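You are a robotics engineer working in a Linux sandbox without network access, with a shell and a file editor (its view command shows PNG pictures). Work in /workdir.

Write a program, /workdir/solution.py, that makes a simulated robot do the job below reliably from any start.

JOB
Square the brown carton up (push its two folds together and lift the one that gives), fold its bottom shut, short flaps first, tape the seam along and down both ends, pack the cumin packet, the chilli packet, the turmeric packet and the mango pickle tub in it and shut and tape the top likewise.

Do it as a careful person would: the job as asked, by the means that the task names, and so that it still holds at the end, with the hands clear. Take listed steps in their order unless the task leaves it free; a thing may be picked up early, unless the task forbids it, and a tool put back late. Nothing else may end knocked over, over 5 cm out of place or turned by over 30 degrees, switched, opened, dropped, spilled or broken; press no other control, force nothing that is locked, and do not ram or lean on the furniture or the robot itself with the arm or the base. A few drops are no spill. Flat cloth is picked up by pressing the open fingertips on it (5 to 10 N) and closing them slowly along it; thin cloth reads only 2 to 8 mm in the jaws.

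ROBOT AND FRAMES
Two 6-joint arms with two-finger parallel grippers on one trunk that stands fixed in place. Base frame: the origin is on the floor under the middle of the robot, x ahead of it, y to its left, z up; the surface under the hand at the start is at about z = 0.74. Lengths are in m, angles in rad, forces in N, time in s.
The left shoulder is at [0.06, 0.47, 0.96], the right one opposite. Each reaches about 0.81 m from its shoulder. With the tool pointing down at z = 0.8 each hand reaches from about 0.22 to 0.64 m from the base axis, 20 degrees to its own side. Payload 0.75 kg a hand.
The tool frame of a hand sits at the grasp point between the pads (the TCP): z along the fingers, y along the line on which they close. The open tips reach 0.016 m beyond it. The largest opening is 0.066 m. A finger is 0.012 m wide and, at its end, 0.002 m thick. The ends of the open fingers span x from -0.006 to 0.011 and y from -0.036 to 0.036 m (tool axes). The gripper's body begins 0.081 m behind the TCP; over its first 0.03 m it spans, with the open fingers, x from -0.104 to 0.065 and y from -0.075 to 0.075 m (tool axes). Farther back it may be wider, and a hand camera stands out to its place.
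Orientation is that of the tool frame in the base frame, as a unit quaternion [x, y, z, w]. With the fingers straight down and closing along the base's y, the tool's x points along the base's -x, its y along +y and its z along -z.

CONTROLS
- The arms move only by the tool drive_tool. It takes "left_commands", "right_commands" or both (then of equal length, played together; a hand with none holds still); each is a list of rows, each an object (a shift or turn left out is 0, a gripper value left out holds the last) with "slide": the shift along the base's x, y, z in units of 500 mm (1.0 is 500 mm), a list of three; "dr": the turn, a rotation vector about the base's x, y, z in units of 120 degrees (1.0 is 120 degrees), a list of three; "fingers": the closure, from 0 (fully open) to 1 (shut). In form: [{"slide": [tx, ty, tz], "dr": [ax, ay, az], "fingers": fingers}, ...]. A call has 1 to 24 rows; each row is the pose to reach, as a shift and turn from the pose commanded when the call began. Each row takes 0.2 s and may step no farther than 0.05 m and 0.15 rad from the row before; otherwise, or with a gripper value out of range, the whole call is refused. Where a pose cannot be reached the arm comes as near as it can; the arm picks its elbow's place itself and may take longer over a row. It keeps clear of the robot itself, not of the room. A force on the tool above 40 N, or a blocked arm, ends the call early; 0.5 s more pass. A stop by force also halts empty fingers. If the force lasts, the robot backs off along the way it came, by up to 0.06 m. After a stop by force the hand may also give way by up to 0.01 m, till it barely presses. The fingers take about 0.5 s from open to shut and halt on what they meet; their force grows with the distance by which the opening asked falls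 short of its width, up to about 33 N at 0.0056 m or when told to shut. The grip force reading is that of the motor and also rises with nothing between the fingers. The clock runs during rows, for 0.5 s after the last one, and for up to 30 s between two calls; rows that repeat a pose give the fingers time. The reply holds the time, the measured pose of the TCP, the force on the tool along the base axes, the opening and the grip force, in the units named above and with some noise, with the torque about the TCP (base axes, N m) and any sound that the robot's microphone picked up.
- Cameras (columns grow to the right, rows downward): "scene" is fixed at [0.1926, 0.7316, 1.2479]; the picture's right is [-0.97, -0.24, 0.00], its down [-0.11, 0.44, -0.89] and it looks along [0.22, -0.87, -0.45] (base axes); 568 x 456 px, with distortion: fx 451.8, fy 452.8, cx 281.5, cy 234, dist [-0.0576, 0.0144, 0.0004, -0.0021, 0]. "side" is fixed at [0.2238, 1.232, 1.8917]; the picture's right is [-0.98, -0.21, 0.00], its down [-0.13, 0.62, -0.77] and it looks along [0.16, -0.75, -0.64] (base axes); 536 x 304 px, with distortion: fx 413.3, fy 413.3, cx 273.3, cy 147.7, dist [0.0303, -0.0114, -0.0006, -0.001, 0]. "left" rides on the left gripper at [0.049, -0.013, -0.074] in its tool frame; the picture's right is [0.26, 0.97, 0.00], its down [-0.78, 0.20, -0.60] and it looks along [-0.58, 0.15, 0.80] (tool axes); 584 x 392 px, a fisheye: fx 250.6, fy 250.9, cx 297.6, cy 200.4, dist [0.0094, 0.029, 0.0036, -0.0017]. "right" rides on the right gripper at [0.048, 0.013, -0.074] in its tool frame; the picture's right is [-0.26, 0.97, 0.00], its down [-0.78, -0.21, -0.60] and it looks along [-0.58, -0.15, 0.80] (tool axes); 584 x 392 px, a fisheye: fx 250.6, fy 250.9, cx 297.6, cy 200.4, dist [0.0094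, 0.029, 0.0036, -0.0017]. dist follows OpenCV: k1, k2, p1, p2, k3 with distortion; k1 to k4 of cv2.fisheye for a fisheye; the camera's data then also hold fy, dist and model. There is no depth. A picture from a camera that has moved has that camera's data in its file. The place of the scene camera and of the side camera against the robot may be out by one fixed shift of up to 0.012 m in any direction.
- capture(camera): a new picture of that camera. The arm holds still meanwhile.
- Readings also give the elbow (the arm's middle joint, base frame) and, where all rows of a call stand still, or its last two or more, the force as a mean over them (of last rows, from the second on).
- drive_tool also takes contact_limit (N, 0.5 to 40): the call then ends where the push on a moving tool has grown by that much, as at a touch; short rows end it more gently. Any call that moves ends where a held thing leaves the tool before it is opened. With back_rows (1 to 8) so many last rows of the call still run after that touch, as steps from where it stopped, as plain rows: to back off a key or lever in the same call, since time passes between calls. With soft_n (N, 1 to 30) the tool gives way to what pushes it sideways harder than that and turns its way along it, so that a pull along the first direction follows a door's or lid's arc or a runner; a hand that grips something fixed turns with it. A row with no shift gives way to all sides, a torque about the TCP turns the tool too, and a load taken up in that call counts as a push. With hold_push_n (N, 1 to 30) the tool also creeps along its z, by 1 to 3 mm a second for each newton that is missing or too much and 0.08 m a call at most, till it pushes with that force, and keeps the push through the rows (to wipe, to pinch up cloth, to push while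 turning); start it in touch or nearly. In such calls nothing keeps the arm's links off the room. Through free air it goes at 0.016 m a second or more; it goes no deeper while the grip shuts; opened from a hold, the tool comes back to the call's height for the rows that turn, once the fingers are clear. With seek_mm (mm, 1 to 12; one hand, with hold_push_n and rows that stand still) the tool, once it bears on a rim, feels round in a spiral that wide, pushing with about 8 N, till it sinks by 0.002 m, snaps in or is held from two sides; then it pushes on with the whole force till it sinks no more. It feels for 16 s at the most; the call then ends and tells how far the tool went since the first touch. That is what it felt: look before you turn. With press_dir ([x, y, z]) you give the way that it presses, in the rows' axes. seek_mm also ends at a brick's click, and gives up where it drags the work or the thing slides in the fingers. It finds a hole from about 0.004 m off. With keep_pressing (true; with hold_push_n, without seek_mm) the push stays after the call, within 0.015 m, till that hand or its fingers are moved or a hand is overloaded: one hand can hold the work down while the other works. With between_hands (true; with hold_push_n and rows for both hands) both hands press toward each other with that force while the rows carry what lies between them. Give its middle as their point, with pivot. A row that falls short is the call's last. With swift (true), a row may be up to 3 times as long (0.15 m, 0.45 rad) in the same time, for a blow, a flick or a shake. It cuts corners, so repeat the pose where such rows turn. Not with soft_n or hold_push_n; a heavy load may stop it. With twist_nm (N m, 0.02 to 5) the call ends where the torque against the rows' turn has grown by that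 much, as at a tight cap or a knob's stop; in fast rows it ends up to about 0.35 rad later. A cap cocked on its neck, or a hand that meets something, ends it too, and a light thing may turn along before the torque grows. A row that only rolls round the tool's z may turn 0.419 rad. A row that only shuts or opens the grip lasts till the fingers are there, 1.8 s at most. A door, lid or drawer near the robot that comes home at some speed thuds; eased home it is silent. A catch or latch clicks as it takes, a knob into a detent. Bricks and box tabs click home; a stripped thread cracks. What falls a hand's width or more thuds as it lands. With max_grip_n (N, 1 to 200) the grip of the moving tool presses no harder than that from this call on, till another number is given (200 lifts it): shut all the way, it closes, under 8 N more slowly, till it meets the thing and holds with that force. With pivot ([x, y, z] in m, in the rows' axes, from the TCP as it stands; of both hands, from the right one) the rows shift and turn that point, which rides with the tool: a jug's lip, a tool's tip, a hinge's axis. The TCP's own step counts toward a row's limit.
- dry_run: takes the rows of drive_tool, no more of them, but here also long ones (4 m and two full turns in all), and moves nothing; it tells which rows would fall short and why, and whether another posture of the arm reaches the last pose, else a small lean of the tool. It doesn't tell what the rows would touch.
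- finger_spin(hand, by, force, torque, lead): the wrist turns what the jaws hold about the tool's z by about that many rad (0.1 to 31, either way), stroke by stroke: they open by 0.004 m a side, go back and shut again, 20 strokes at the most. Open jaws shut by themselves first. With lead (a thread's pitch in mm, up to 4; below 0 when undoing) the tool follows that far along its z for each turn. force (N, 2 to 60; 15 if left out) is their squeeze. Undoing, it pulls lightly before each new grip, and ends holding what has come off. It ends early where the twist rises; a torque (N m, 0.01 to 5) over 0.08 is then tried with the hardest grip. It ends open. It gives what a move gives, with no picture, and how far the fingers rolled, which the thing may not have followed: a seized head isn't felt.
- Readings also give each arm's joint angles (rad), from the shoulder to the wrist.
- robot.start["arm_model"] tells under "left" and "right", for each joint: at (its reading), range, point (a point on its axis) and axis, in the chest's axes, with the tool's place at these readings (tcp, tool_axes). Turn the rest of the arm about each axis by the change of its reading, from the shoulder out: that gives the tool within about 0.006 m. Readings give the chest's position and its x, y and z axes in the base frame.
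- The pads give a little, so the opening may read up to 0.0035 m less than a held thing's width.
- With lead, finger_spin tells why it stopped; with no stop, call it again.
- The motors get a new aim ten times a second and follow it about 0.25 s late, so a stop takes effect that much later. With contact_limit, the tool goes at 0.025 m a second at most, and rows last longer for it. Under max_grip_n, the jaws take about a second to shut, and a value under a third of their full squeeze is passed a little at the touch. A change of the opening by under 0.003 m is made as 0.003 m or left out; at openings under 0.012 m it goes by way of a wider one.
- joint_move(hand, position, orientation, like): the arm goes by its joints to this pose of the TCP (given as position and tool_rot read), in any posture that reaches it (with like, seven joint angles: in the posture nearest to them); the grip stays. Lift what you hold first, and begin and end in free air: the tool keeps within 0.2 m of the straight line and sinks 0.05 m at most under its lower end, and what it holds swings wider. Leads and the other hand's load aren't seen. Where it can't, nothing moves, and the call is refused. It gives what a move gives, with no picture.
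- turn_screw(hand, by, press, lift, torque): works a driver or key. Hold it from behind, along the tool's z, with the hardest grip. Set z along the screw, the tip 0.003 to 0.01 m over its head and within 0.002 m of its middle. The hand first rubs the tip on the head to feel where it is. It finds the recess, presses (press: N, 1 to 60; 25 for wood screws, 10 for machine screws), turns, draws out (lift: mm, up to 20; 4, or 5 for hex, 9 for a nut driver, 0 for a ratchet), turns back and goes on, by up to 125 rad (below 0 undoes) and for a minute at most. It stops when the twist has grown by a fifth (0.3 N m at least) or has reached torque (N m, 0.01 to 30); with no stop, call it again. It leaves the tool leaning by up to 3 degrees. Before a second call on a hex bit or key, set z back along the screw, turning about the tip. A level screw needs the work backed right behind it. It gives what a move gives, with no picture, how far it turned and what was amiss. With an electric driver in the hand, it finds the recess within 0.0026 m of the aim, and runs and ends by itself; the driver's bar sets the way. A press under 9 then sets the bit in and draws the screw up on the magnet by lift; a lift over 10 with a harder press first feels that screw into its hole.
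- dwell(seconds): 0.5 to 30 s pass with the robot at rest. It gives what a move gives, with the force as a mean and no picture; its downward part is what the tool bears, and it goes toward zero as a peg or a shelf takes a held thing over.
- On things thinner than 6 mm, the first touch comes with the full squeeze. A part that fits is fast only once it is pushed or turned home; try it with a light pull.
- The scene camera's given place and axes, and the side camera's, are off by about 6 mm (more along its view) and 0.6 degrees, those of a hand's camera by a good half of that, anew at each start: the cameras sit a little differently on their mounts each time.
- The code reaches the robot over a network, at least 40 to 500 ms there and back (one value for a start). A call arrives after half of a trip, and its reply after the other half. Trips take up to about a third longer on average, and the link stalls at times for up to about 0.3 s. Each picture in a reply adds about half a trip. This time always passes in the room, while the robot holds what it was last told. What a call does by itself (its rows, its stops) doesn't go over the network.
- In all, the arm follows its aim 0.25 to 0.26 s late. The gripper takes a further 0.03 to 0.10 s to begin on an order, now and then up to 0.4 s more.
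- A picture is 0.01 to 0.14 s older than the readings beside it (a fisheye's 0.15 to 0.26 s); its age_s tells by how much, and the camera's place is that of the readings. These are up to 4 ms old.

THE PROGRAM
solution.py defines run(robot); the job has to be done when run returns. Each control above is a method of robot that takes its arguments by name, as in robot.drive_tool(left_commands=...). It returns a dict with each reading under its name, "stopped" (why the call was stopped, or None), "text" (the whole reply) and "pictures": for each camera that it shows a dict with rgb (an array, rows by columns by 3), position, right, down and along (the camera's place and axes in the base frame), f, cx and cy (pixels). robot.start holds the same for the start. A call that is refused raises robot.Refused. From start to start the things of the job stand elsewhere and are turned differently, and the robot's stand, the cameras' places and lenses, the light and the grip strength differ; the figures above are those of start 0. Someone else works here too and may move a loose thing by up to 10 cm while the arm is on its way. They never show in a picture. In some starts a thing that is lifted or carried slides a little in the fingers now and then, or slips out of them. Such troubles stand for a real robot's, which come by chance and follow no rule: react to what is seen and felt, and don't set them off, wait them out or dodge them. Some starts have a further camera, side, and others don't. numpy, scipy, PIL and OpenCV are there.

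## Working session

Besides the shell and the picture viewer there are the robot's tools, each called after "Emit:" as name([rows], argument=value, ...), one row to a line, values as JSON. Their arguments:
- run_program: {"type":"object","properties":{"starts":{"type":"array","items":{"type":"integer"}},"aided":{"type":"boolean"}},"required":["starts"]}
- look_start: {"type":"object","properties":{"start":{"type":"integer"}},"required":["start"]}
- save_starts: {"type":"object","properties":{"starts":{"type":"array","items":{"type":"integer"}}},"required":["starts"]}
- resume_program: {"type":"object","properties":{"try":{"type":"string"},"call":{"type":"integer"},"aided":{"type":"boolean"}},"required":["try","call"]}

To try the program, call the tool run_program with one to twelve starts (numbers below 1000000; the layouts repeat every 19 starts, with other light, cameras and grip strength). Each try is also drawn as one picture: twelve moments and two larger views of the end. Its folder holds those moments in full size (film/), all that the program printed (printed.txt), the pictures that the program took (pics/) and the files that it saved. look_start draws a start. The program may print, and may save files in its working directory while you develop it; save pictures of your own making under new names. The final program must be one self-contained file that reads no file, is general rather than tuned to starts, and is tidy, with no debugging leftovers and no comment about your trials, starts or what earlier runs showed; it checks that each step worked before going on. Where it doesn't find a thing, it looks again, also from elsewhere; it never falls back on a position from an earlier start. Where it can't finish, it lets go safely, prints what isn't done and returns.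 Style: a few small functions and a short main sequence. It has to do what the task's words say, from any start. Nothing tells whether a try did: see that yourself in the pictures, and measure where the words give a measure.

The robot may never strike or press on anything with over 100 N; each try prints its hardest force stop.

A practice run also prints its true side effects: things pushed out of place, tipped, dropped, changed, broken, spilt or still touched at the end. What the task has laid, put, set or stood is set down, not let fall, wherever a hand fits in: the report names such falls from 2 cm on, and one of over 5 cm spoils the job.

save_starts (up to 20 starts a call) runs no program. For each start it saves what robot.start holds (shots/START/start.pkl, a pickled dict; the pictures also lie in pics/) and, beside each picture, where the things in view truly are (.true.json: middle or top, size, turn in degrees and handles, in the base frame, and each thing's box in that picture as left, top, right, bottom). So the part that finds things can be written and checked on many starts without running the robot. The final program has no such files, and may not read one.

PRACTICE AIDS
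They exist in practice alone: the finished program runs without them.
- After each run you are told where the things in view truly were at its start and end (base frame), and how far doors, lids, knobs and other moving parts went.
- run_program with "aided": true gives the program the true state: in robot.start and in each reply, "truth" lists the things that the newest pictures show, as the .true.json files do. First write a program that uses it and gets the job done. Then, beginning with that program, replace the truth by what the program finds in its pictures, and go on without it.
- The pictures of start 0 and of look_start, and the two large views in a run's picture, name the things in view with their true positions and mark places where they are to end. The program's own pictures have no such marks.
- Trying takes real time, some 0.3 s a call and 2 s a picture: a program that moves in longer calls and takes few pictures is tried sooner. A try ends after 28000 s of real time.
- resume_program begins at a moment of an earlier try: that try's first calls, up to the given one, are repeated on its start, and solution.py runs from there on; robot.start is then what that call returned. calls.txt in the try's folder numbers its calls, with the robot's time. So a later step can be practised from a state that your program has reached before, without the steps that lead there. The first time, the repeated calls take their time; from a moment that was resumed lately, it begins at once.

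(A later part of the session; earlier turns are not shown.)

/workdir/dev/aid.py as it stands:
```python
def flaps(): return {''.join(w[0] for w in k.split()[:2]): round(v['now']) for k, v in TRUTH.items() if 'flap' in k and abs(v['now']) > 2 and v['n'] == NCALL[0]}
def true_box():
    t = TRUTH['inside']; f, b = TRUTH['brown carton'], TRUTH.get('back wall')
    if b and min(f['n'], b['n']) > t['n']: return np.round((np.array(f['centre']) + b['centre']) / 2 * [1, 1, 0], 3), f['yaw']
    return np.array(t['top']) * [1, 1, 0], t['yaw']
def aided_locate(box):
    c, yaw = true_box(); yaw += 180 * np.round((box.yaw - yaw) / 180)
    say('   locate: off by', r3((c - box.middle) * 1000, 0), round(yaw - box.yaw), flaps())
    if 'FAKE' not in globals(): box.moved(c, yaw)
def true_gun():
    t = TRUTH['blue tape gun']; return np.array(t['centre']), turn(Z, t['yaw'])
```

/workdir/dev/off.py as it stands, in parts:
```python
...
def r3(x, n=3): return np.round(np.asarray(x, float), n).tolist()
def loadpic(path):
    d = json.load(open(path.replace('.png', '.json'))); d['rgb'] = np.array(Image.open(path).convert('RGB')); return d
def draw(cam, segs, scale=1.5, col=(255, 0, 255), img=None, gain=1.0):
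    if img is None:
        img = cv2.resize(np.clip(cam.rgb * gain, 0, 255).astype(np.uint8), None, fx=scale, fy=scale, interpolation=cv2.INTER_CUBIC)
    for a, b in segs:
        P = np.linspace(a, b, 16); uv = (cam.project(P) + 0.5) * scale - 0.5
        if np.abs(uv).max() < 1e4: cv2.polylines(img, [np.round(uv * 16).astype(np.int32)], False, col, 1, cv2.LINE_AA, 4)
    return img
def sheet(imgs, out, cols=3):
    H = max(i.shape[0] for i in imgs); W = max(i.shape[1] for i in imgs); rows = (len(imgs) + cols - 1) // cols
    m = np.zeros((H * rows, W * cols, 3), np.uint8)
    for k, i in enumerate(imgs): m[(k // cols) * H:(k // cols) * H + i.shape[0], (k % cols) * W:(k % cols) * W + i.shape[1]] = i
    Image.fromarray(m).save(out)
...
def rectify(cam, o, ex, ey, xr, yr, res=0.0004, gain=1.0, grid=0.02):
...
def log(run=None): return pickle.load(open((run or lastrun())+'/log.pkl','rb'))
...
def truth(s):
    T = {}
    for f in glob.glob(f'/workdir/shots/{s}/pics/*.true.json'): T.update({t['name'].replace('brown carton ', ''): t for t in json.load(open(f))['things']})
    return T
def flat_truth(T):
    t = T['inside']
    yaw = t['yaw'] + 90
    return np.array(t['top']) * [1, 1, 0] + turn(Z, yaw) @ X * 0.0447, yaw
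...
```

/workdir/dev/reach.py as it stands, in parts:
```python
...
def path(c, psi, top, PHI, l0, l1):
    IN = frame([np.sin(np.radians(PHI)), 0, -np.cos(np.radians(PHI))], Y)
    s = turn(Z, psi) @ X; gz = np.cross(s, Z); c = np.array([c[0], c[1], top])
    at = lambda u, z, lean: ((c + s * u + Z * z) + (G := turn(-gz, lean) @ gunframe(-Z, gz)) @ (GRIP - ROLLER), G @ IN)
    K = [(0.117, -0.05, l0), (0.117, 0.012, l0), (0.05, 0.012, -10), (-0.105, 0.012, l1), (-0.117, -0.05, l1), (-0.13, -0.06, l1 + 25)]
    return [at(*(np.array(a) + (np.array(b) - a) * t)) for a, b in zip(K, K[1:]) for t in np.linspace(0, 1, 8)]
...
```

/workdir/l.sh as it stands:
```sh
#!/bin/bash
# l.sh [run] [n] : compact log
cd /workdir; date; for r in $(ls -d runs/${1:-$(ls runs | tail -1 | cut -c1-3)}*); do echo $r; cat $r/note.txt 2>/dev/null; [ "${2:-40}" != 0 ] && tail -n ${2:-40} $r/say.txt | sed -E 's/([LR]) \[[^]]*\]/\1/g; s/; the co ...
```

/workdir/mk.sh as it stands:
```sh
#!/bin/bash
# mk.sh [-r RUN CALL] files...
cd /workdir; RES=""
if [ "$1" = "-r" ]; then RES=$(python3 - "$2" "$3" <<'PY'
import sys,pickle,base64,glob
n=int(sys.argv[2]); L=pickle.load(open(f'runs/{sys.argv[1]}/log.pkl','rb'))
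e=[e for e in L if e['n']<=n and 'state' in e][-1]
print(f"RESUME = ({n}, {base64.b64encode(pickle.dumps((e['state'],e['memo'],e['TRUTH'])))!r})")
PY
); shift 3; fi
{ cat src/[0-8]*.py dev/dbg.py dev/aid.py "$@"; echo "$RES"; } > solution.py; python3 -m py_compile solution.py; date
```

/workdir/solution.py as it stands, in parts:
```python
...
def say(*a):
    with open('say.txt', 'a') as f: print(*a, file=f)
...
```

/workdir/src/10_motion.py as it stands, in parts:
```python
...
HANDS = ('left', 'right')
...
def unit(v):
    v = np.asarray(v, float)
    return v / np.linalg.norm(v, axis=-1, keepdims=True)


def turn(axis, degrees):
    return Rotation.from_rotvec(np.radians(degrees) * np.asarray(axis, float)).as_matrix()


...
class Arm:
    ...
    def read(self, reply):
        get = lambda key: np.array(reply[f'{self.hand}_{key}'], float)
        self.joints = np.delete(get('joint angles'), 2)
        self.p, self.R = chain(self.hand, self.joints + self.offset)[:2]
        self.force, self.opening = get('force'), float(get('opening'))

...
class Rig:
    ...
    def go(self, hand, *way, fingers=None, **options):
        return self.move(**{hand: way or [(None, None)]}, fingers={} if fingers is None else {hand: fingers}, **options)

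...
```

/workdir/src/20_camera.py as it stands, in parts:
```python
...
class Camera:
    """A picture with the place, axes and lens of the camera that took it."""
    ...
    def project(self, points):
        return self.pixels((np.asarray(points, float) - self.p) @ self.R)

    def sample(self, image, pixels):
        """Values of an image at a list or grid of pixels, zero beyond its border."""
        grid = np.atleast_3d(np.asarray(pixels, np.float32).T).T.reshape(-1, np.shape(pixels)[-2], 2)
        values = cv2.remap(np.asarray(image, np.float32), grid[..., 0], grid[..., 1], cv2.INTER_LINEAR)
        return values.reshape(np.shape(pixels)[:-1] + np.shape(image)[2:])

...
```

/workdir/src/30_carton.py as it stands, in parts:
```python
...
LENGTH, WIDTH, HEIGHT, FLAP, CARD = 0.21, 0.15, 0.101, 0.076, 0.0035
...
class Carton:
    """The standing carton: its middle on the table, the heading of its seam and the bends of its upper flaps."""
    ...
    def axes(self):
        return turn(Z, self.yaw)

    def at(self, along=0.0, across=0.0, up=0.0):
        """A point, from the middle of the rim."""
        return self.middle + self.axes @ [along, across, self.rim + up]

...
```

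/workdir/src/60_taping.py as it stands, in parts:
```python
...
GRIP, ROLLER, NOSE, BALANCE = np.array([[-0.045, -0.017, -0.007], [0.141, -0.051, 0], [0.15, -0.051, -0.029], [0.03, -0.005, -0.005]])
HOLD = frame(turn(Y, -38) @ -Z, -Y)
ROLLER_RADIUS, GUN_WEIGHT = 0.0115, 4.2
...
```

View /workdir/tmp/a.png

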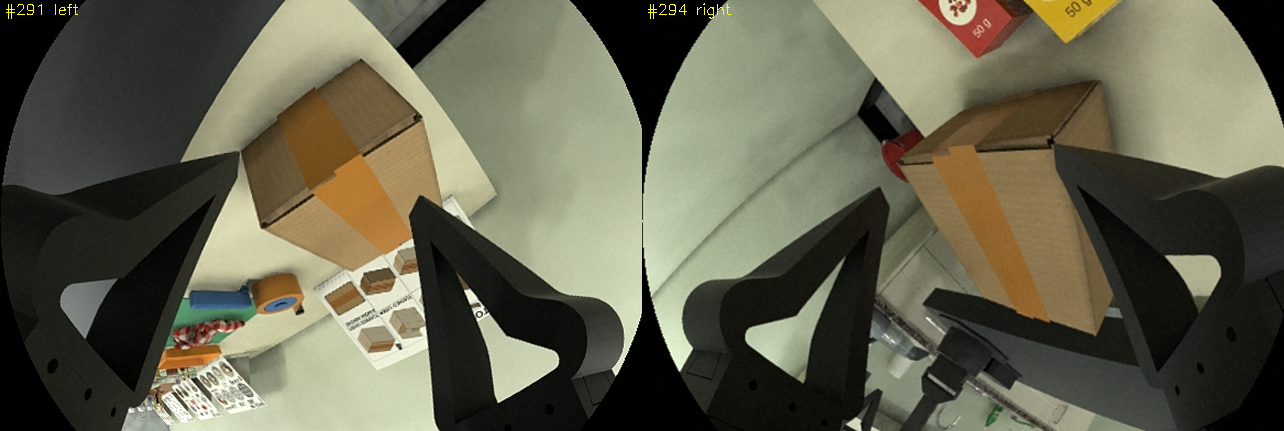

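```bash
cd /workdir; rm -f tmp/a.png; python3 - <<'E'
exec(open('dev/off.py').read())
def cams(run):
    out = []
    for e in log(run):
        if 'left_position' in e['o']: last = e['o']
        if e['cam']: out.append(Camera(e['pic'], e['cam'], np.delete(last[e['cam'] + '_joint angles'], 2) if e['cam'] in HANDS else None, e['bias']))
    return out
C=cams('runs/051_start4'); b=Carton([0.382,0.0795],-18,True); ims=[]
for c,s in zip(C,(-1,1)):
    ims.append(rectify(c,b.at(s*0.1085),b.axes[:,1],-Z,(-0.06,0.06),(-0.02,0.11),0.0003,2.0,0))
    ims.append(rectify(c,b.at(s*0.1085,0,0.002),b.axes[:,1],-s*b.axes[:,0],(-0.06,0.06),(-0.02,0.11),0.0003,1.4,0))
sheet(ims,'tmp/a.png',4)
E
grep -n "def \|\"\"\"" /dev/null; ls runs/050_start4 runs/050_start4/film | head -30
```

```text
runs/050_start4:
calls.txt
film
film.png
log.pkl
pics
printed.txt
say.txt
solution.py

runs/050_start4/film:
00_412s.png
01_434s.png
02_460s.png
03_460s.png
04_488s.png
05_514s.png
06_543s.png
07_572s.png
08_605s.png
09_605s.png
10_605s.png
11_606s.png
```

View /workdir/tmp/a.png

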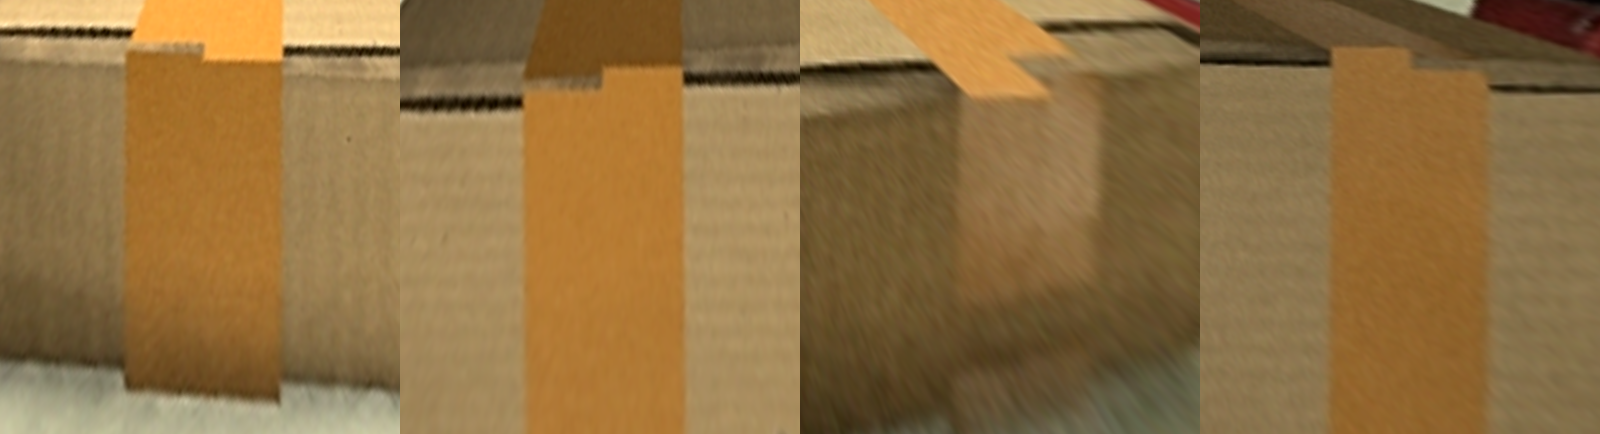

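```bash
cd /workdir; cat >> dev/aid.py <<'E'
def true_roller(T, R):
    t = T['blue tape gun']; c, h = np.array(t['centre']), np.array(t['handles'][0])
    d = unit(c - h); gy = -unit(R[:, 1] - d * (d @ R[:, 1])); gz = np.cross(d, gy)
    G = turn(gz, -np.degrees(np.arctan2(0.017, 0.094))) @ np.column_stack([d, gy, gz])
    return c + G @ ROLLER, G
def roller_line(T, R, box):
    p, G = true_roller(T, R); l = box.axes.T @ (p - box.at()); G = box.axes.T @ G
    return f"roller along {l[0]*1000:.0f} across {l[1]*1000:.0f} up {l[2]*1000:.0f} lean {np.degrees(np.arctan2(G[0, 0], -G[2, 0])):.0f} side {np.degrees(np.arcsin(G[1, 0])):.0f}"
E
python3 - <<'E'
exec(open('dev/off.py').read()); exec(open('dev/aid.py').read())
b=Carton([0.3825,0.0775],-18,True)
for e in log('runs/050_start4'):
    if 266<=e['n']<=282 and 'state' in e and 'right_commands' in e['kw']:
        d=e['state']['right']; T=e['TRUTH']
        nom=b.axes.T@(d['p']+d['R']@HOLD.T@(ROLLER-GRIP)-b.at())
        print(e['n'],T['blue tape gun']['n'],roller_line(T,d['R'],b),'read',r3(nom*1000,0),[l for l in e['o']['text'].split('\n') if 'heard' in l], r3(e['o']['right_ft_torque'],2))
print(T['left wall']['centre'],T['right wall']['centre'],T['back wall']['centre'],T['brown carton']['centre'])
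E
```

```text
266 266 roller along 147 across -30 up -8 lean 1 side 2 read [145.0, -28.0, -9.0] [] [0.14, -0.02, -0.02]
267 267 roller along 137 across -1 up -52 lean 1 side 1 read [133.0, 1.0, -53.0] [] [0.04, 0.2, 0.19]
268 268 roller along 121 across 0 up -63 lean 2 side 1 read [114.0, -0.0, -63.0] [] [-0.2, -0.58, 0.22]
269 269 roller along 121 across 1 up -13 lean 3 side 1 read [110.0, -1.0, -12.0] ['heard: rip, snap, rip'] [-0.03, -0.71, 0.15]
270 270 roller along 93 across 5 up 14 lean 1 side 2 read [89.0, 1.0, 15.0] [] [-0.24, 0.08, 0.16]
271 271 roller along 53 across 4 up 14 lean 3 side 3 read [53.0, -2.0, 13.0] ['heard: rip, rip'] [-0.04, 0.07, 0.07]
276 276 roller along -86 across 1 up 14 lean 56 side 1 read [-96.0, -5.0, 6.0] ['heard: rip'] [-0.16, -0.1, 0.07]
277 277 roller along -129 across 2 up -9 lean 54 side 1 read [-129.0, -4.0, -8.0] ['heard: rip'] [-0.02, 0.32, -0.09]
278 278 roller along -122 across -7 up -76 lean 45 side -3 read [-104.0, -6.0, -57.0] ['heard: rip, snap, rip'] [0.25, 1.15, -0.22]
279 279 roller along -160 across 3 up -54 lean 37 side 1 read [-155.0, -2.0, -46.0] [] [0.19, 0.19, 0.13]
280 280 roller along -172 across 4 up 51 lean 29 side 2 read [-164.0, -4.0, 57.0] ['heard: snap'] [0.22, 0.14, 0.04]
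282 282 roller along 56 across -199 up 69 lean -0 side 3 read [61.0, -206.0, 70.0] [] [0.0, 0.11, -0.09]
[0.28, 0.111, 0.792] [0.484, 0.047, 0.792] [0.362, 0.003, 0.792] [0.402, 0.154, 0.792]
```

```bash
cd /workdir; cat > dev/e29.py <<'E'
def trial(rig):
    box = Carton([0.3825, 0.0775], -18, True); QUIET[0] = True
    far, near = LENGTH / 2 + 0.006 + ROLLER_RADIUS, -LENGTH / 2 - 0.002 - ROLLER_RADIUS
    def pose(along, up, lean, forward=0.0, down=0.0, across=0.0):
        G = box.axes @ turn(Y, -lean) @ np.column_stack([-Z, X, -Y])
        return box.at(along, across, up + 0.003 + ROLLER_RADIUS) + G @ (GRIP - ROLLER), G @ HOLD, box.axes @ [forward, 0, -down]
    def roll(*way, **options):
        n = len(rig.heard); rig.go('right', *[pose(*step) for step in way], **{'free': False, **options})
        say(r3(way[-1]), roller_line(TRUTH, rig.arm['right'].R, box), rig.heard[n:])
    for up in (-0.058, -0.048, -0.038, -0.028, -0.018): roll((far, up, 0, -5), step=0.008)
    for d in (0.0, 0.004, 0.008, 0.012, 0.018, 0.025, 0.035): roll((far + d, -0.018, 0), step=0.008)
    for push, step in ((8, 0.008), (5, 0.004), (5, 0.008)):
        roll((far + 0.02, -0.04, 0), (far + 0.015, -0.068, 0)); roll((far, -0.068, 0, -push), step=0.005)
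        roll((far, -0.015, 0, -push), step=step); roll((far + 0.035, -0.015, 0), step=0.008)
    roll((far + 0.02, -0.04, 0), (far + 0.015, -0.068, 0)); roll((far, -0.068, 0, -6), step=0.005)
    roll((far, -0.015, 0, -6), step=0.005)
    roll((far - 0.003, 0.003, 0, -1), (far - 0.018, 0.004, 0, -2), step=0.006)
    roll((far - 0.025, -0.002, 2, 0, 10), (far - 0.05, -0.002, 3, 0, 10), step=0.008)
    for k, d in enumerate((0.002, 0.005, 0.008, 0.012, 0.018, 0.025, 0.035)): roll((far - 0.05 - 0.004 * k, d, 3), step=0.008)
E
./mk.sh -r 050_start4 268 dev/e29.py
```

```text
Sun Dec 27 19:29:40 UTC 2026
```

Emit:
resume_program(try="050_start4", call=268, aided=true)

```text
start 4: the program ran to its end; ended at 596 s after 36 calls; force stops 0; side effects: parcel back top is still touched; parcel front top is still touched; parcel gun is still touched; picture: runs/052_start4/film.png
truly, at the start (base frame, m): brown carton middle [0.324, 0.039, 0.742], turned -80.0 degrees; cumin packet middle [0.566, 0.149, 0.758], turned -139.0 degrees; brown carton inside top [0.28, 0.032, 0.818], turned -80.0 degrees; chilli packet middle [0.566, 0.027, 0.758], turned -84.0 degrees; turmeric packet middle [0.535, -0.048, 0.758], turned -87.0 degrees; mango pickle tub middle [0.61, -0.126, 0.774], turned 177.0 degrees; brown carton back wall middle [0.349, -0.108, 0.751], turned to 178.0 degrees (shut 90.0, open 0.0); brown carton back bottom flap middle [0.261, -0.123, 0.751], turned to 0.0 degrees (shut 90.0, open 0.0); brown carton back top flap middle [0.437, -0.093, 0.751], turned to 0.0 degrees (shut 90.0, open 0.0); brown carton front bottom flap middle [0.236, 0.024, 0.742], turned to 0.0 degrees (shut 90.0, open 0.0); brown carton left wall middle [0.319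, 0.069, 0.748], turned to 2.0 degrees (shut 90.0, open 0.0); brown carton left bottom flap middle [0.235, 0.055, 0.748], turned to 0.0 degrees (shut 90.0, open 0.0); brown carton front top flap middle [0.411, 0.054, 0.742], turned to 0.0 degrees (shut 90.0, open 0.0); blue tape gun middle [0.453, -0.262, 0.769], turned -3.0 degrees; brown carton left top flap middle [0.402, 0.083, 0.748], turned to 0.0 degrees (shut 90.0, open 0.0)
truly, at the end (base frame, m): brown carton middle [0.403, 0.151, 0.792], turned -18.0 degrees; cumin packet middle [0.433, 0.029, 0.765], turned 157.0 degrees; brown carton inside top [0.379, 0.078, 0.748], turned -18.0 degrees; chilli packet middle [0.575, 0.017, 0.758], turned -84.0 degrees; turmeric packet middle [0.546, -0.05, 0.758], turned -82.0 degrees; mango pickle tub middle [0.391, 0.126, 0.777], turned -142.0 degrees; brown carton left top flap middle [0.317, 0.1, 0.839], turned to 90.0 degrees (shut 90.0, open 0.0); brown carton left wall middle [0.281, 0.11, 0.792], turned to 87.4 degrees (shut 90.0, open 0.0); blue tape gun middle [0.471, 0.048, 1.024], turned 37.0 degrees; brown carton front top flap middle [0.391, 0.115, 0.843], turned to 90.3 degrees (shut 90.0, open 0.0); brown carton back top flap middle [0.374, 0.039, 0.843], turned to 90.3 degrees (shut 90.0, open 0.0); brown carton back wall middle [0.362, 0.003, 0.792], turned to 92.6 degrees (shut 90.0, open 0.0); brown carton front bottom flap middle [0.391, 0.115, 0.742], turned to 90.1 degrees (shut 90.0, open 0.0); brown carton back bottom flap middle [0.374, 0.039, 0.742], turned to 90.1 degrees (shut 90.0, open 0.0); brown carton right top flap middle [0.447, 0.055, 0.839], turned to 90.0 degrees (shut 90.0, open 0.0); brown carton right bottom flap middle [0.447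, 0.055, 0.745], turned to 89.8 degrees (shut 90.0, open 0.0)
truly, parts that move: brown carton back wall turns from 90 (shut) to 0 (open) degrees: 178 at the start, 92.6 to 178 on the way, 92.6 at the end; brown carton back bottom flap turns from 90 (shut) to 0 (open) degrees: 0 at the start, 0 to 90.1 on the way, 90.1 at the end; brown carton back top flap turns from 90 (shut) to 0 (open) degrees: 0 at the start, 0 to 90.3 on the way, 90.3 at the end; brown carton front bottom flap turns from 90 (shut) to 0 (open) degrees: 0 at the start, 0 to 90.1 on the way, 90.1 at the end; brown carton left wall turns from 90 (shut) to 0 (open) degrees: 2 at the start, 2 to 87.4 on the way, 87.4 at the end; brown carton left bottom flap turns from 90 (shut) to 0 (open) degrees: 0 at the start, 0 to 0 on the way, 0 at the end; brown carton front top flap turns from 90 (shut) to 0 (open) degrees: 0 at the start, -1.3 to 90.3 on the way, 90.3 at the end; brown carton left top flap turns from 90 (shut) to 0 (open) degrees: 0 at the start, 0 to 90 on the way, 90 at the end
```

```bash
cd /workdir; ./l.sh 052 200 | cut -c1-190
```

```text
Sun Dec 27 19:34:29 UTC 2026
runs/052_start4
[0.122, -0.058, 0.0, -5.0] roller along 123 across 2 up -53 lean 3 side 1 
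[0.122, -0.048, 0.0, -5.0] roller along 122 across 1 up -49 lean 3 side 1  rip
[0.122, -0.038, 0.0, -5.0] roller along 121 across 3 up -34 lean 3 side 2 
[0.122, -0.028, 0.0, -5.0] roller along 121 across 3 up -26 lean 3 side 2 
[0.122, -0.018, 0.0, -5.0] roller along 121 across 0 up -16 lean 2 side 1 
[0.122, -0.018, 0.0] roller along 130 across -3 up -12 lean 1 side 1 
[0.126, -0.018, 0.0] roller along 133 across -3 up -7 lean 2 side 1 
[0.13, -0.018, 0.0] roller along 137 across -2 up -4 lean 2 side 2 
[0.134, -0.018, 0.0] roller along 140 across -2 up -3 lean 2 side 2 
[0.14, -0.018, 0.0] roller along 147 across -3 up -3 lean 2 side 2 
[0.148, -0.018, 0.0] roller along 157 across -2 up -1 lean 2 side 2 
[0.158, -0.018, 0.0] roller along 168 across -3 up 5 lean 3 side 3 
[0.138, -0.068, 0.0] roller along 126 across -23 up -78 lean -1 side -1  snap
[0.122, -0.068, 0.0, -8.0] roller along 121 across 7 up -65 lean 5 side 2  rip
[0.122, -0.015, 0.0, -8.0] roller along 120 across 7 up -18 lean 6 side 2  rip, snap, rip
[0.158, -0.015, 0.0] roller along 176 across 10 up 16 lean 4 side 6  rip
[0.138, -0.068, 0.0] roller along 130 across -19 up -77 lean -1 side -1  snap
[0.122, -0.068, 0.0, -5.0] roller along 121 across 2 up -66 lean 2 side 1 
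[0.122, -0.015, 0.0, -5.0] roller along 121 across 2 up -15 lean 3 side 2 
[0.158, -0.015, 0.0] roller along 177 across 13 up 22 lean 4 side 6  rip
[0.138, -0.068, 0.0] roller along 128 across -21 up -75 lean -1 side -1  snap
[0.122, -0.068, 0.0, -5.0] roller along 120 across 5 up -62 lean 2 side 2 
[0.122, -0.015, 0.0, -5.0] roller along 121 across 5 up -18 lean 2 side 2  rip
[0.158, -0.015, 0.0] roller along 172 across 10 up 16 lean 3 side 5  snap
[0.138, -0.068, 0.0] roller along 131 across -18 up -78 lean 0 side -0 
[0.122, -0.068, 0.0, -6.0] roller along 120 across 7 up -68 lean 2 side 2  rip
[0.122, -0.015, 0.0, -6.0] roller along 121 across 9 up -16 lean 3 side 3  rip, snap, rip, rip
[0.104, 0.004, 0.0, -2.0] roller along 116 across 9 up 9 lean 3 side 4 
[0.072, -0.002, 3.0, 0.0, 10.0] roller along 123 across -12 up -25 lean 9 side 1  rip
[0.072, 0.002, 3.0] roller along 114 across 6 up 11 lean 10 side 5  rip
[0.068, 0.005, 3.0] roller along 74 across 13 up 15 lean 5 side 6 
[0.064, 0.008, 3.0] roller along 71 across 12 up 15 lean 4 side 5 
[0.06, 0.012, 3.0] roller along 63 across 10 up 15 lean 4 side 5 
[0.056, 0.018, 3.0] roller along 60 across 13 up 20 lean 4 side 5 
[0.052, 0.025, 3.0] roller along 57 across 11 up 27 lean 4 side 5 
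[0.048, 0.035, 3.0] roller along 52 across 13 up 37 lean 4 side 5 
```

```bash
cd /workdir; python3 - <<'E'
exec(open('dev/off.py').read())
S={}
def add(k,cam,P):
    uv=cam.project(P); H,W=cam.light.shape
    ok=(uv[:,0]>3)&(uv[:,0]<W-3)&(uv[:,1]>3)&(uv[:,1]<H-3)&(((P-cam.p)@cam.R)[:,2]>0)
    if ok.mean()<0.9: return
    l=cam.sample(cam.light,uv[ok]); t=cam.sample(cam.tint,uv[ok])
    if np.median(l)<45 and k!='gun': return
    S.setdefault(k,[]).append([*np.median(t,0),np.median(l)])
g=np.random.default_rng(0).uniform(-1,1,(60,2))
for s in range(19):
    T=truth(s)
    for c in ('scene','side'):
        f=f'shots/{s}/pics/000_{c}.png'
        if not os.path.exists(f): continue
        cam=Camera(loadpic(f)); vis=[t['name'] for t in json.load(open(f.replace('.png','.true.json')))['things']]
        for k,t in T.items():
            if t['name'] not in vis: continue
            if 'packet' in k: add(k,cam,np.array(t['centre'])+np.c_[g*[0.018,0.035],g[:,0]*0+0.018]@turn(Z,t['yaw']).T)
            if 'tub' in k: add(k,cam,np.array(t['centre'])+np.c_[g*0.01,g[:,0]*0+0.034])
            if 'gun' in k:
                add('gun',cam,np.array(t['centre'])+np.c_[g*0.015+[0.036,0.008],g[:,0]*0+0.028]@turn(Z,t['yaw']).T)
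                add('table',cam,np.c_[g*0.02+[0.3,t['centre'][1]+0.08],g[:,0]*0+0.74])
        o,yaw=flat_truth(T) if 'inside' in T else (None,0)
        if o is not None: add('carton',cam,o+np.c_[g*0.08+[0,-0.07],g[:,0]*0+0.75])
for k,v in S.items():
    v=np.array(v); print(k,len(v),'pct5',r3(np.percentile(v,5,0),2),'med',r3(np.median(v,0),2),'pct95',r3(np.percentile(v,95,0),2))
ims=[draw(Camera(loadpic(f'shots/{s}/pics/000_{h}.png')),[],0.48) for s in (0,2,6,7,8,10,13,18) for h in ('left','right')]
sheet(ims,'tmp/a.png',4)
E
```

```text
cumin packet 37 pct5 [-0.47, 0.25, 69.82] med [-0.32, 0.34, 92.13] pct95 [-0.2, 0.48, 114.88]
chilli packet 38 pct5 [0.21, 0.08, 86.03] med [0.64, 0.17, 112.91] pct95 [0.92, 0.25, 143.66]
turmeric packet 38 pct5 [0.06, 0.21, 86.15] med [0.18, 1.03, 139.22] pct95 [0.28, 1.33, 163.64]
mango pickle tub 35 pct5 [0.48, 0.55, 109.28] med [0.62, 0.91, 144.47] pct95 [0.68, 1.11, 156.77]
gun 28 pct5 [-0.49, -0.36, 24.14] med [-0.32, -0.28, 77.41] pct95 [-0.03, 0.07, 106.45]
table 27 pct5 [-0.05, -0.02, 62.5] med [0.15, 0.3, 98.7] pct95 [0.19, 0.36, 120.86]
carton 38 pct5 [0.12, 0.27, 73.2] med [0.16, 0.34, 90.67] pct95 [0.22, 0.4, 103.27]
```

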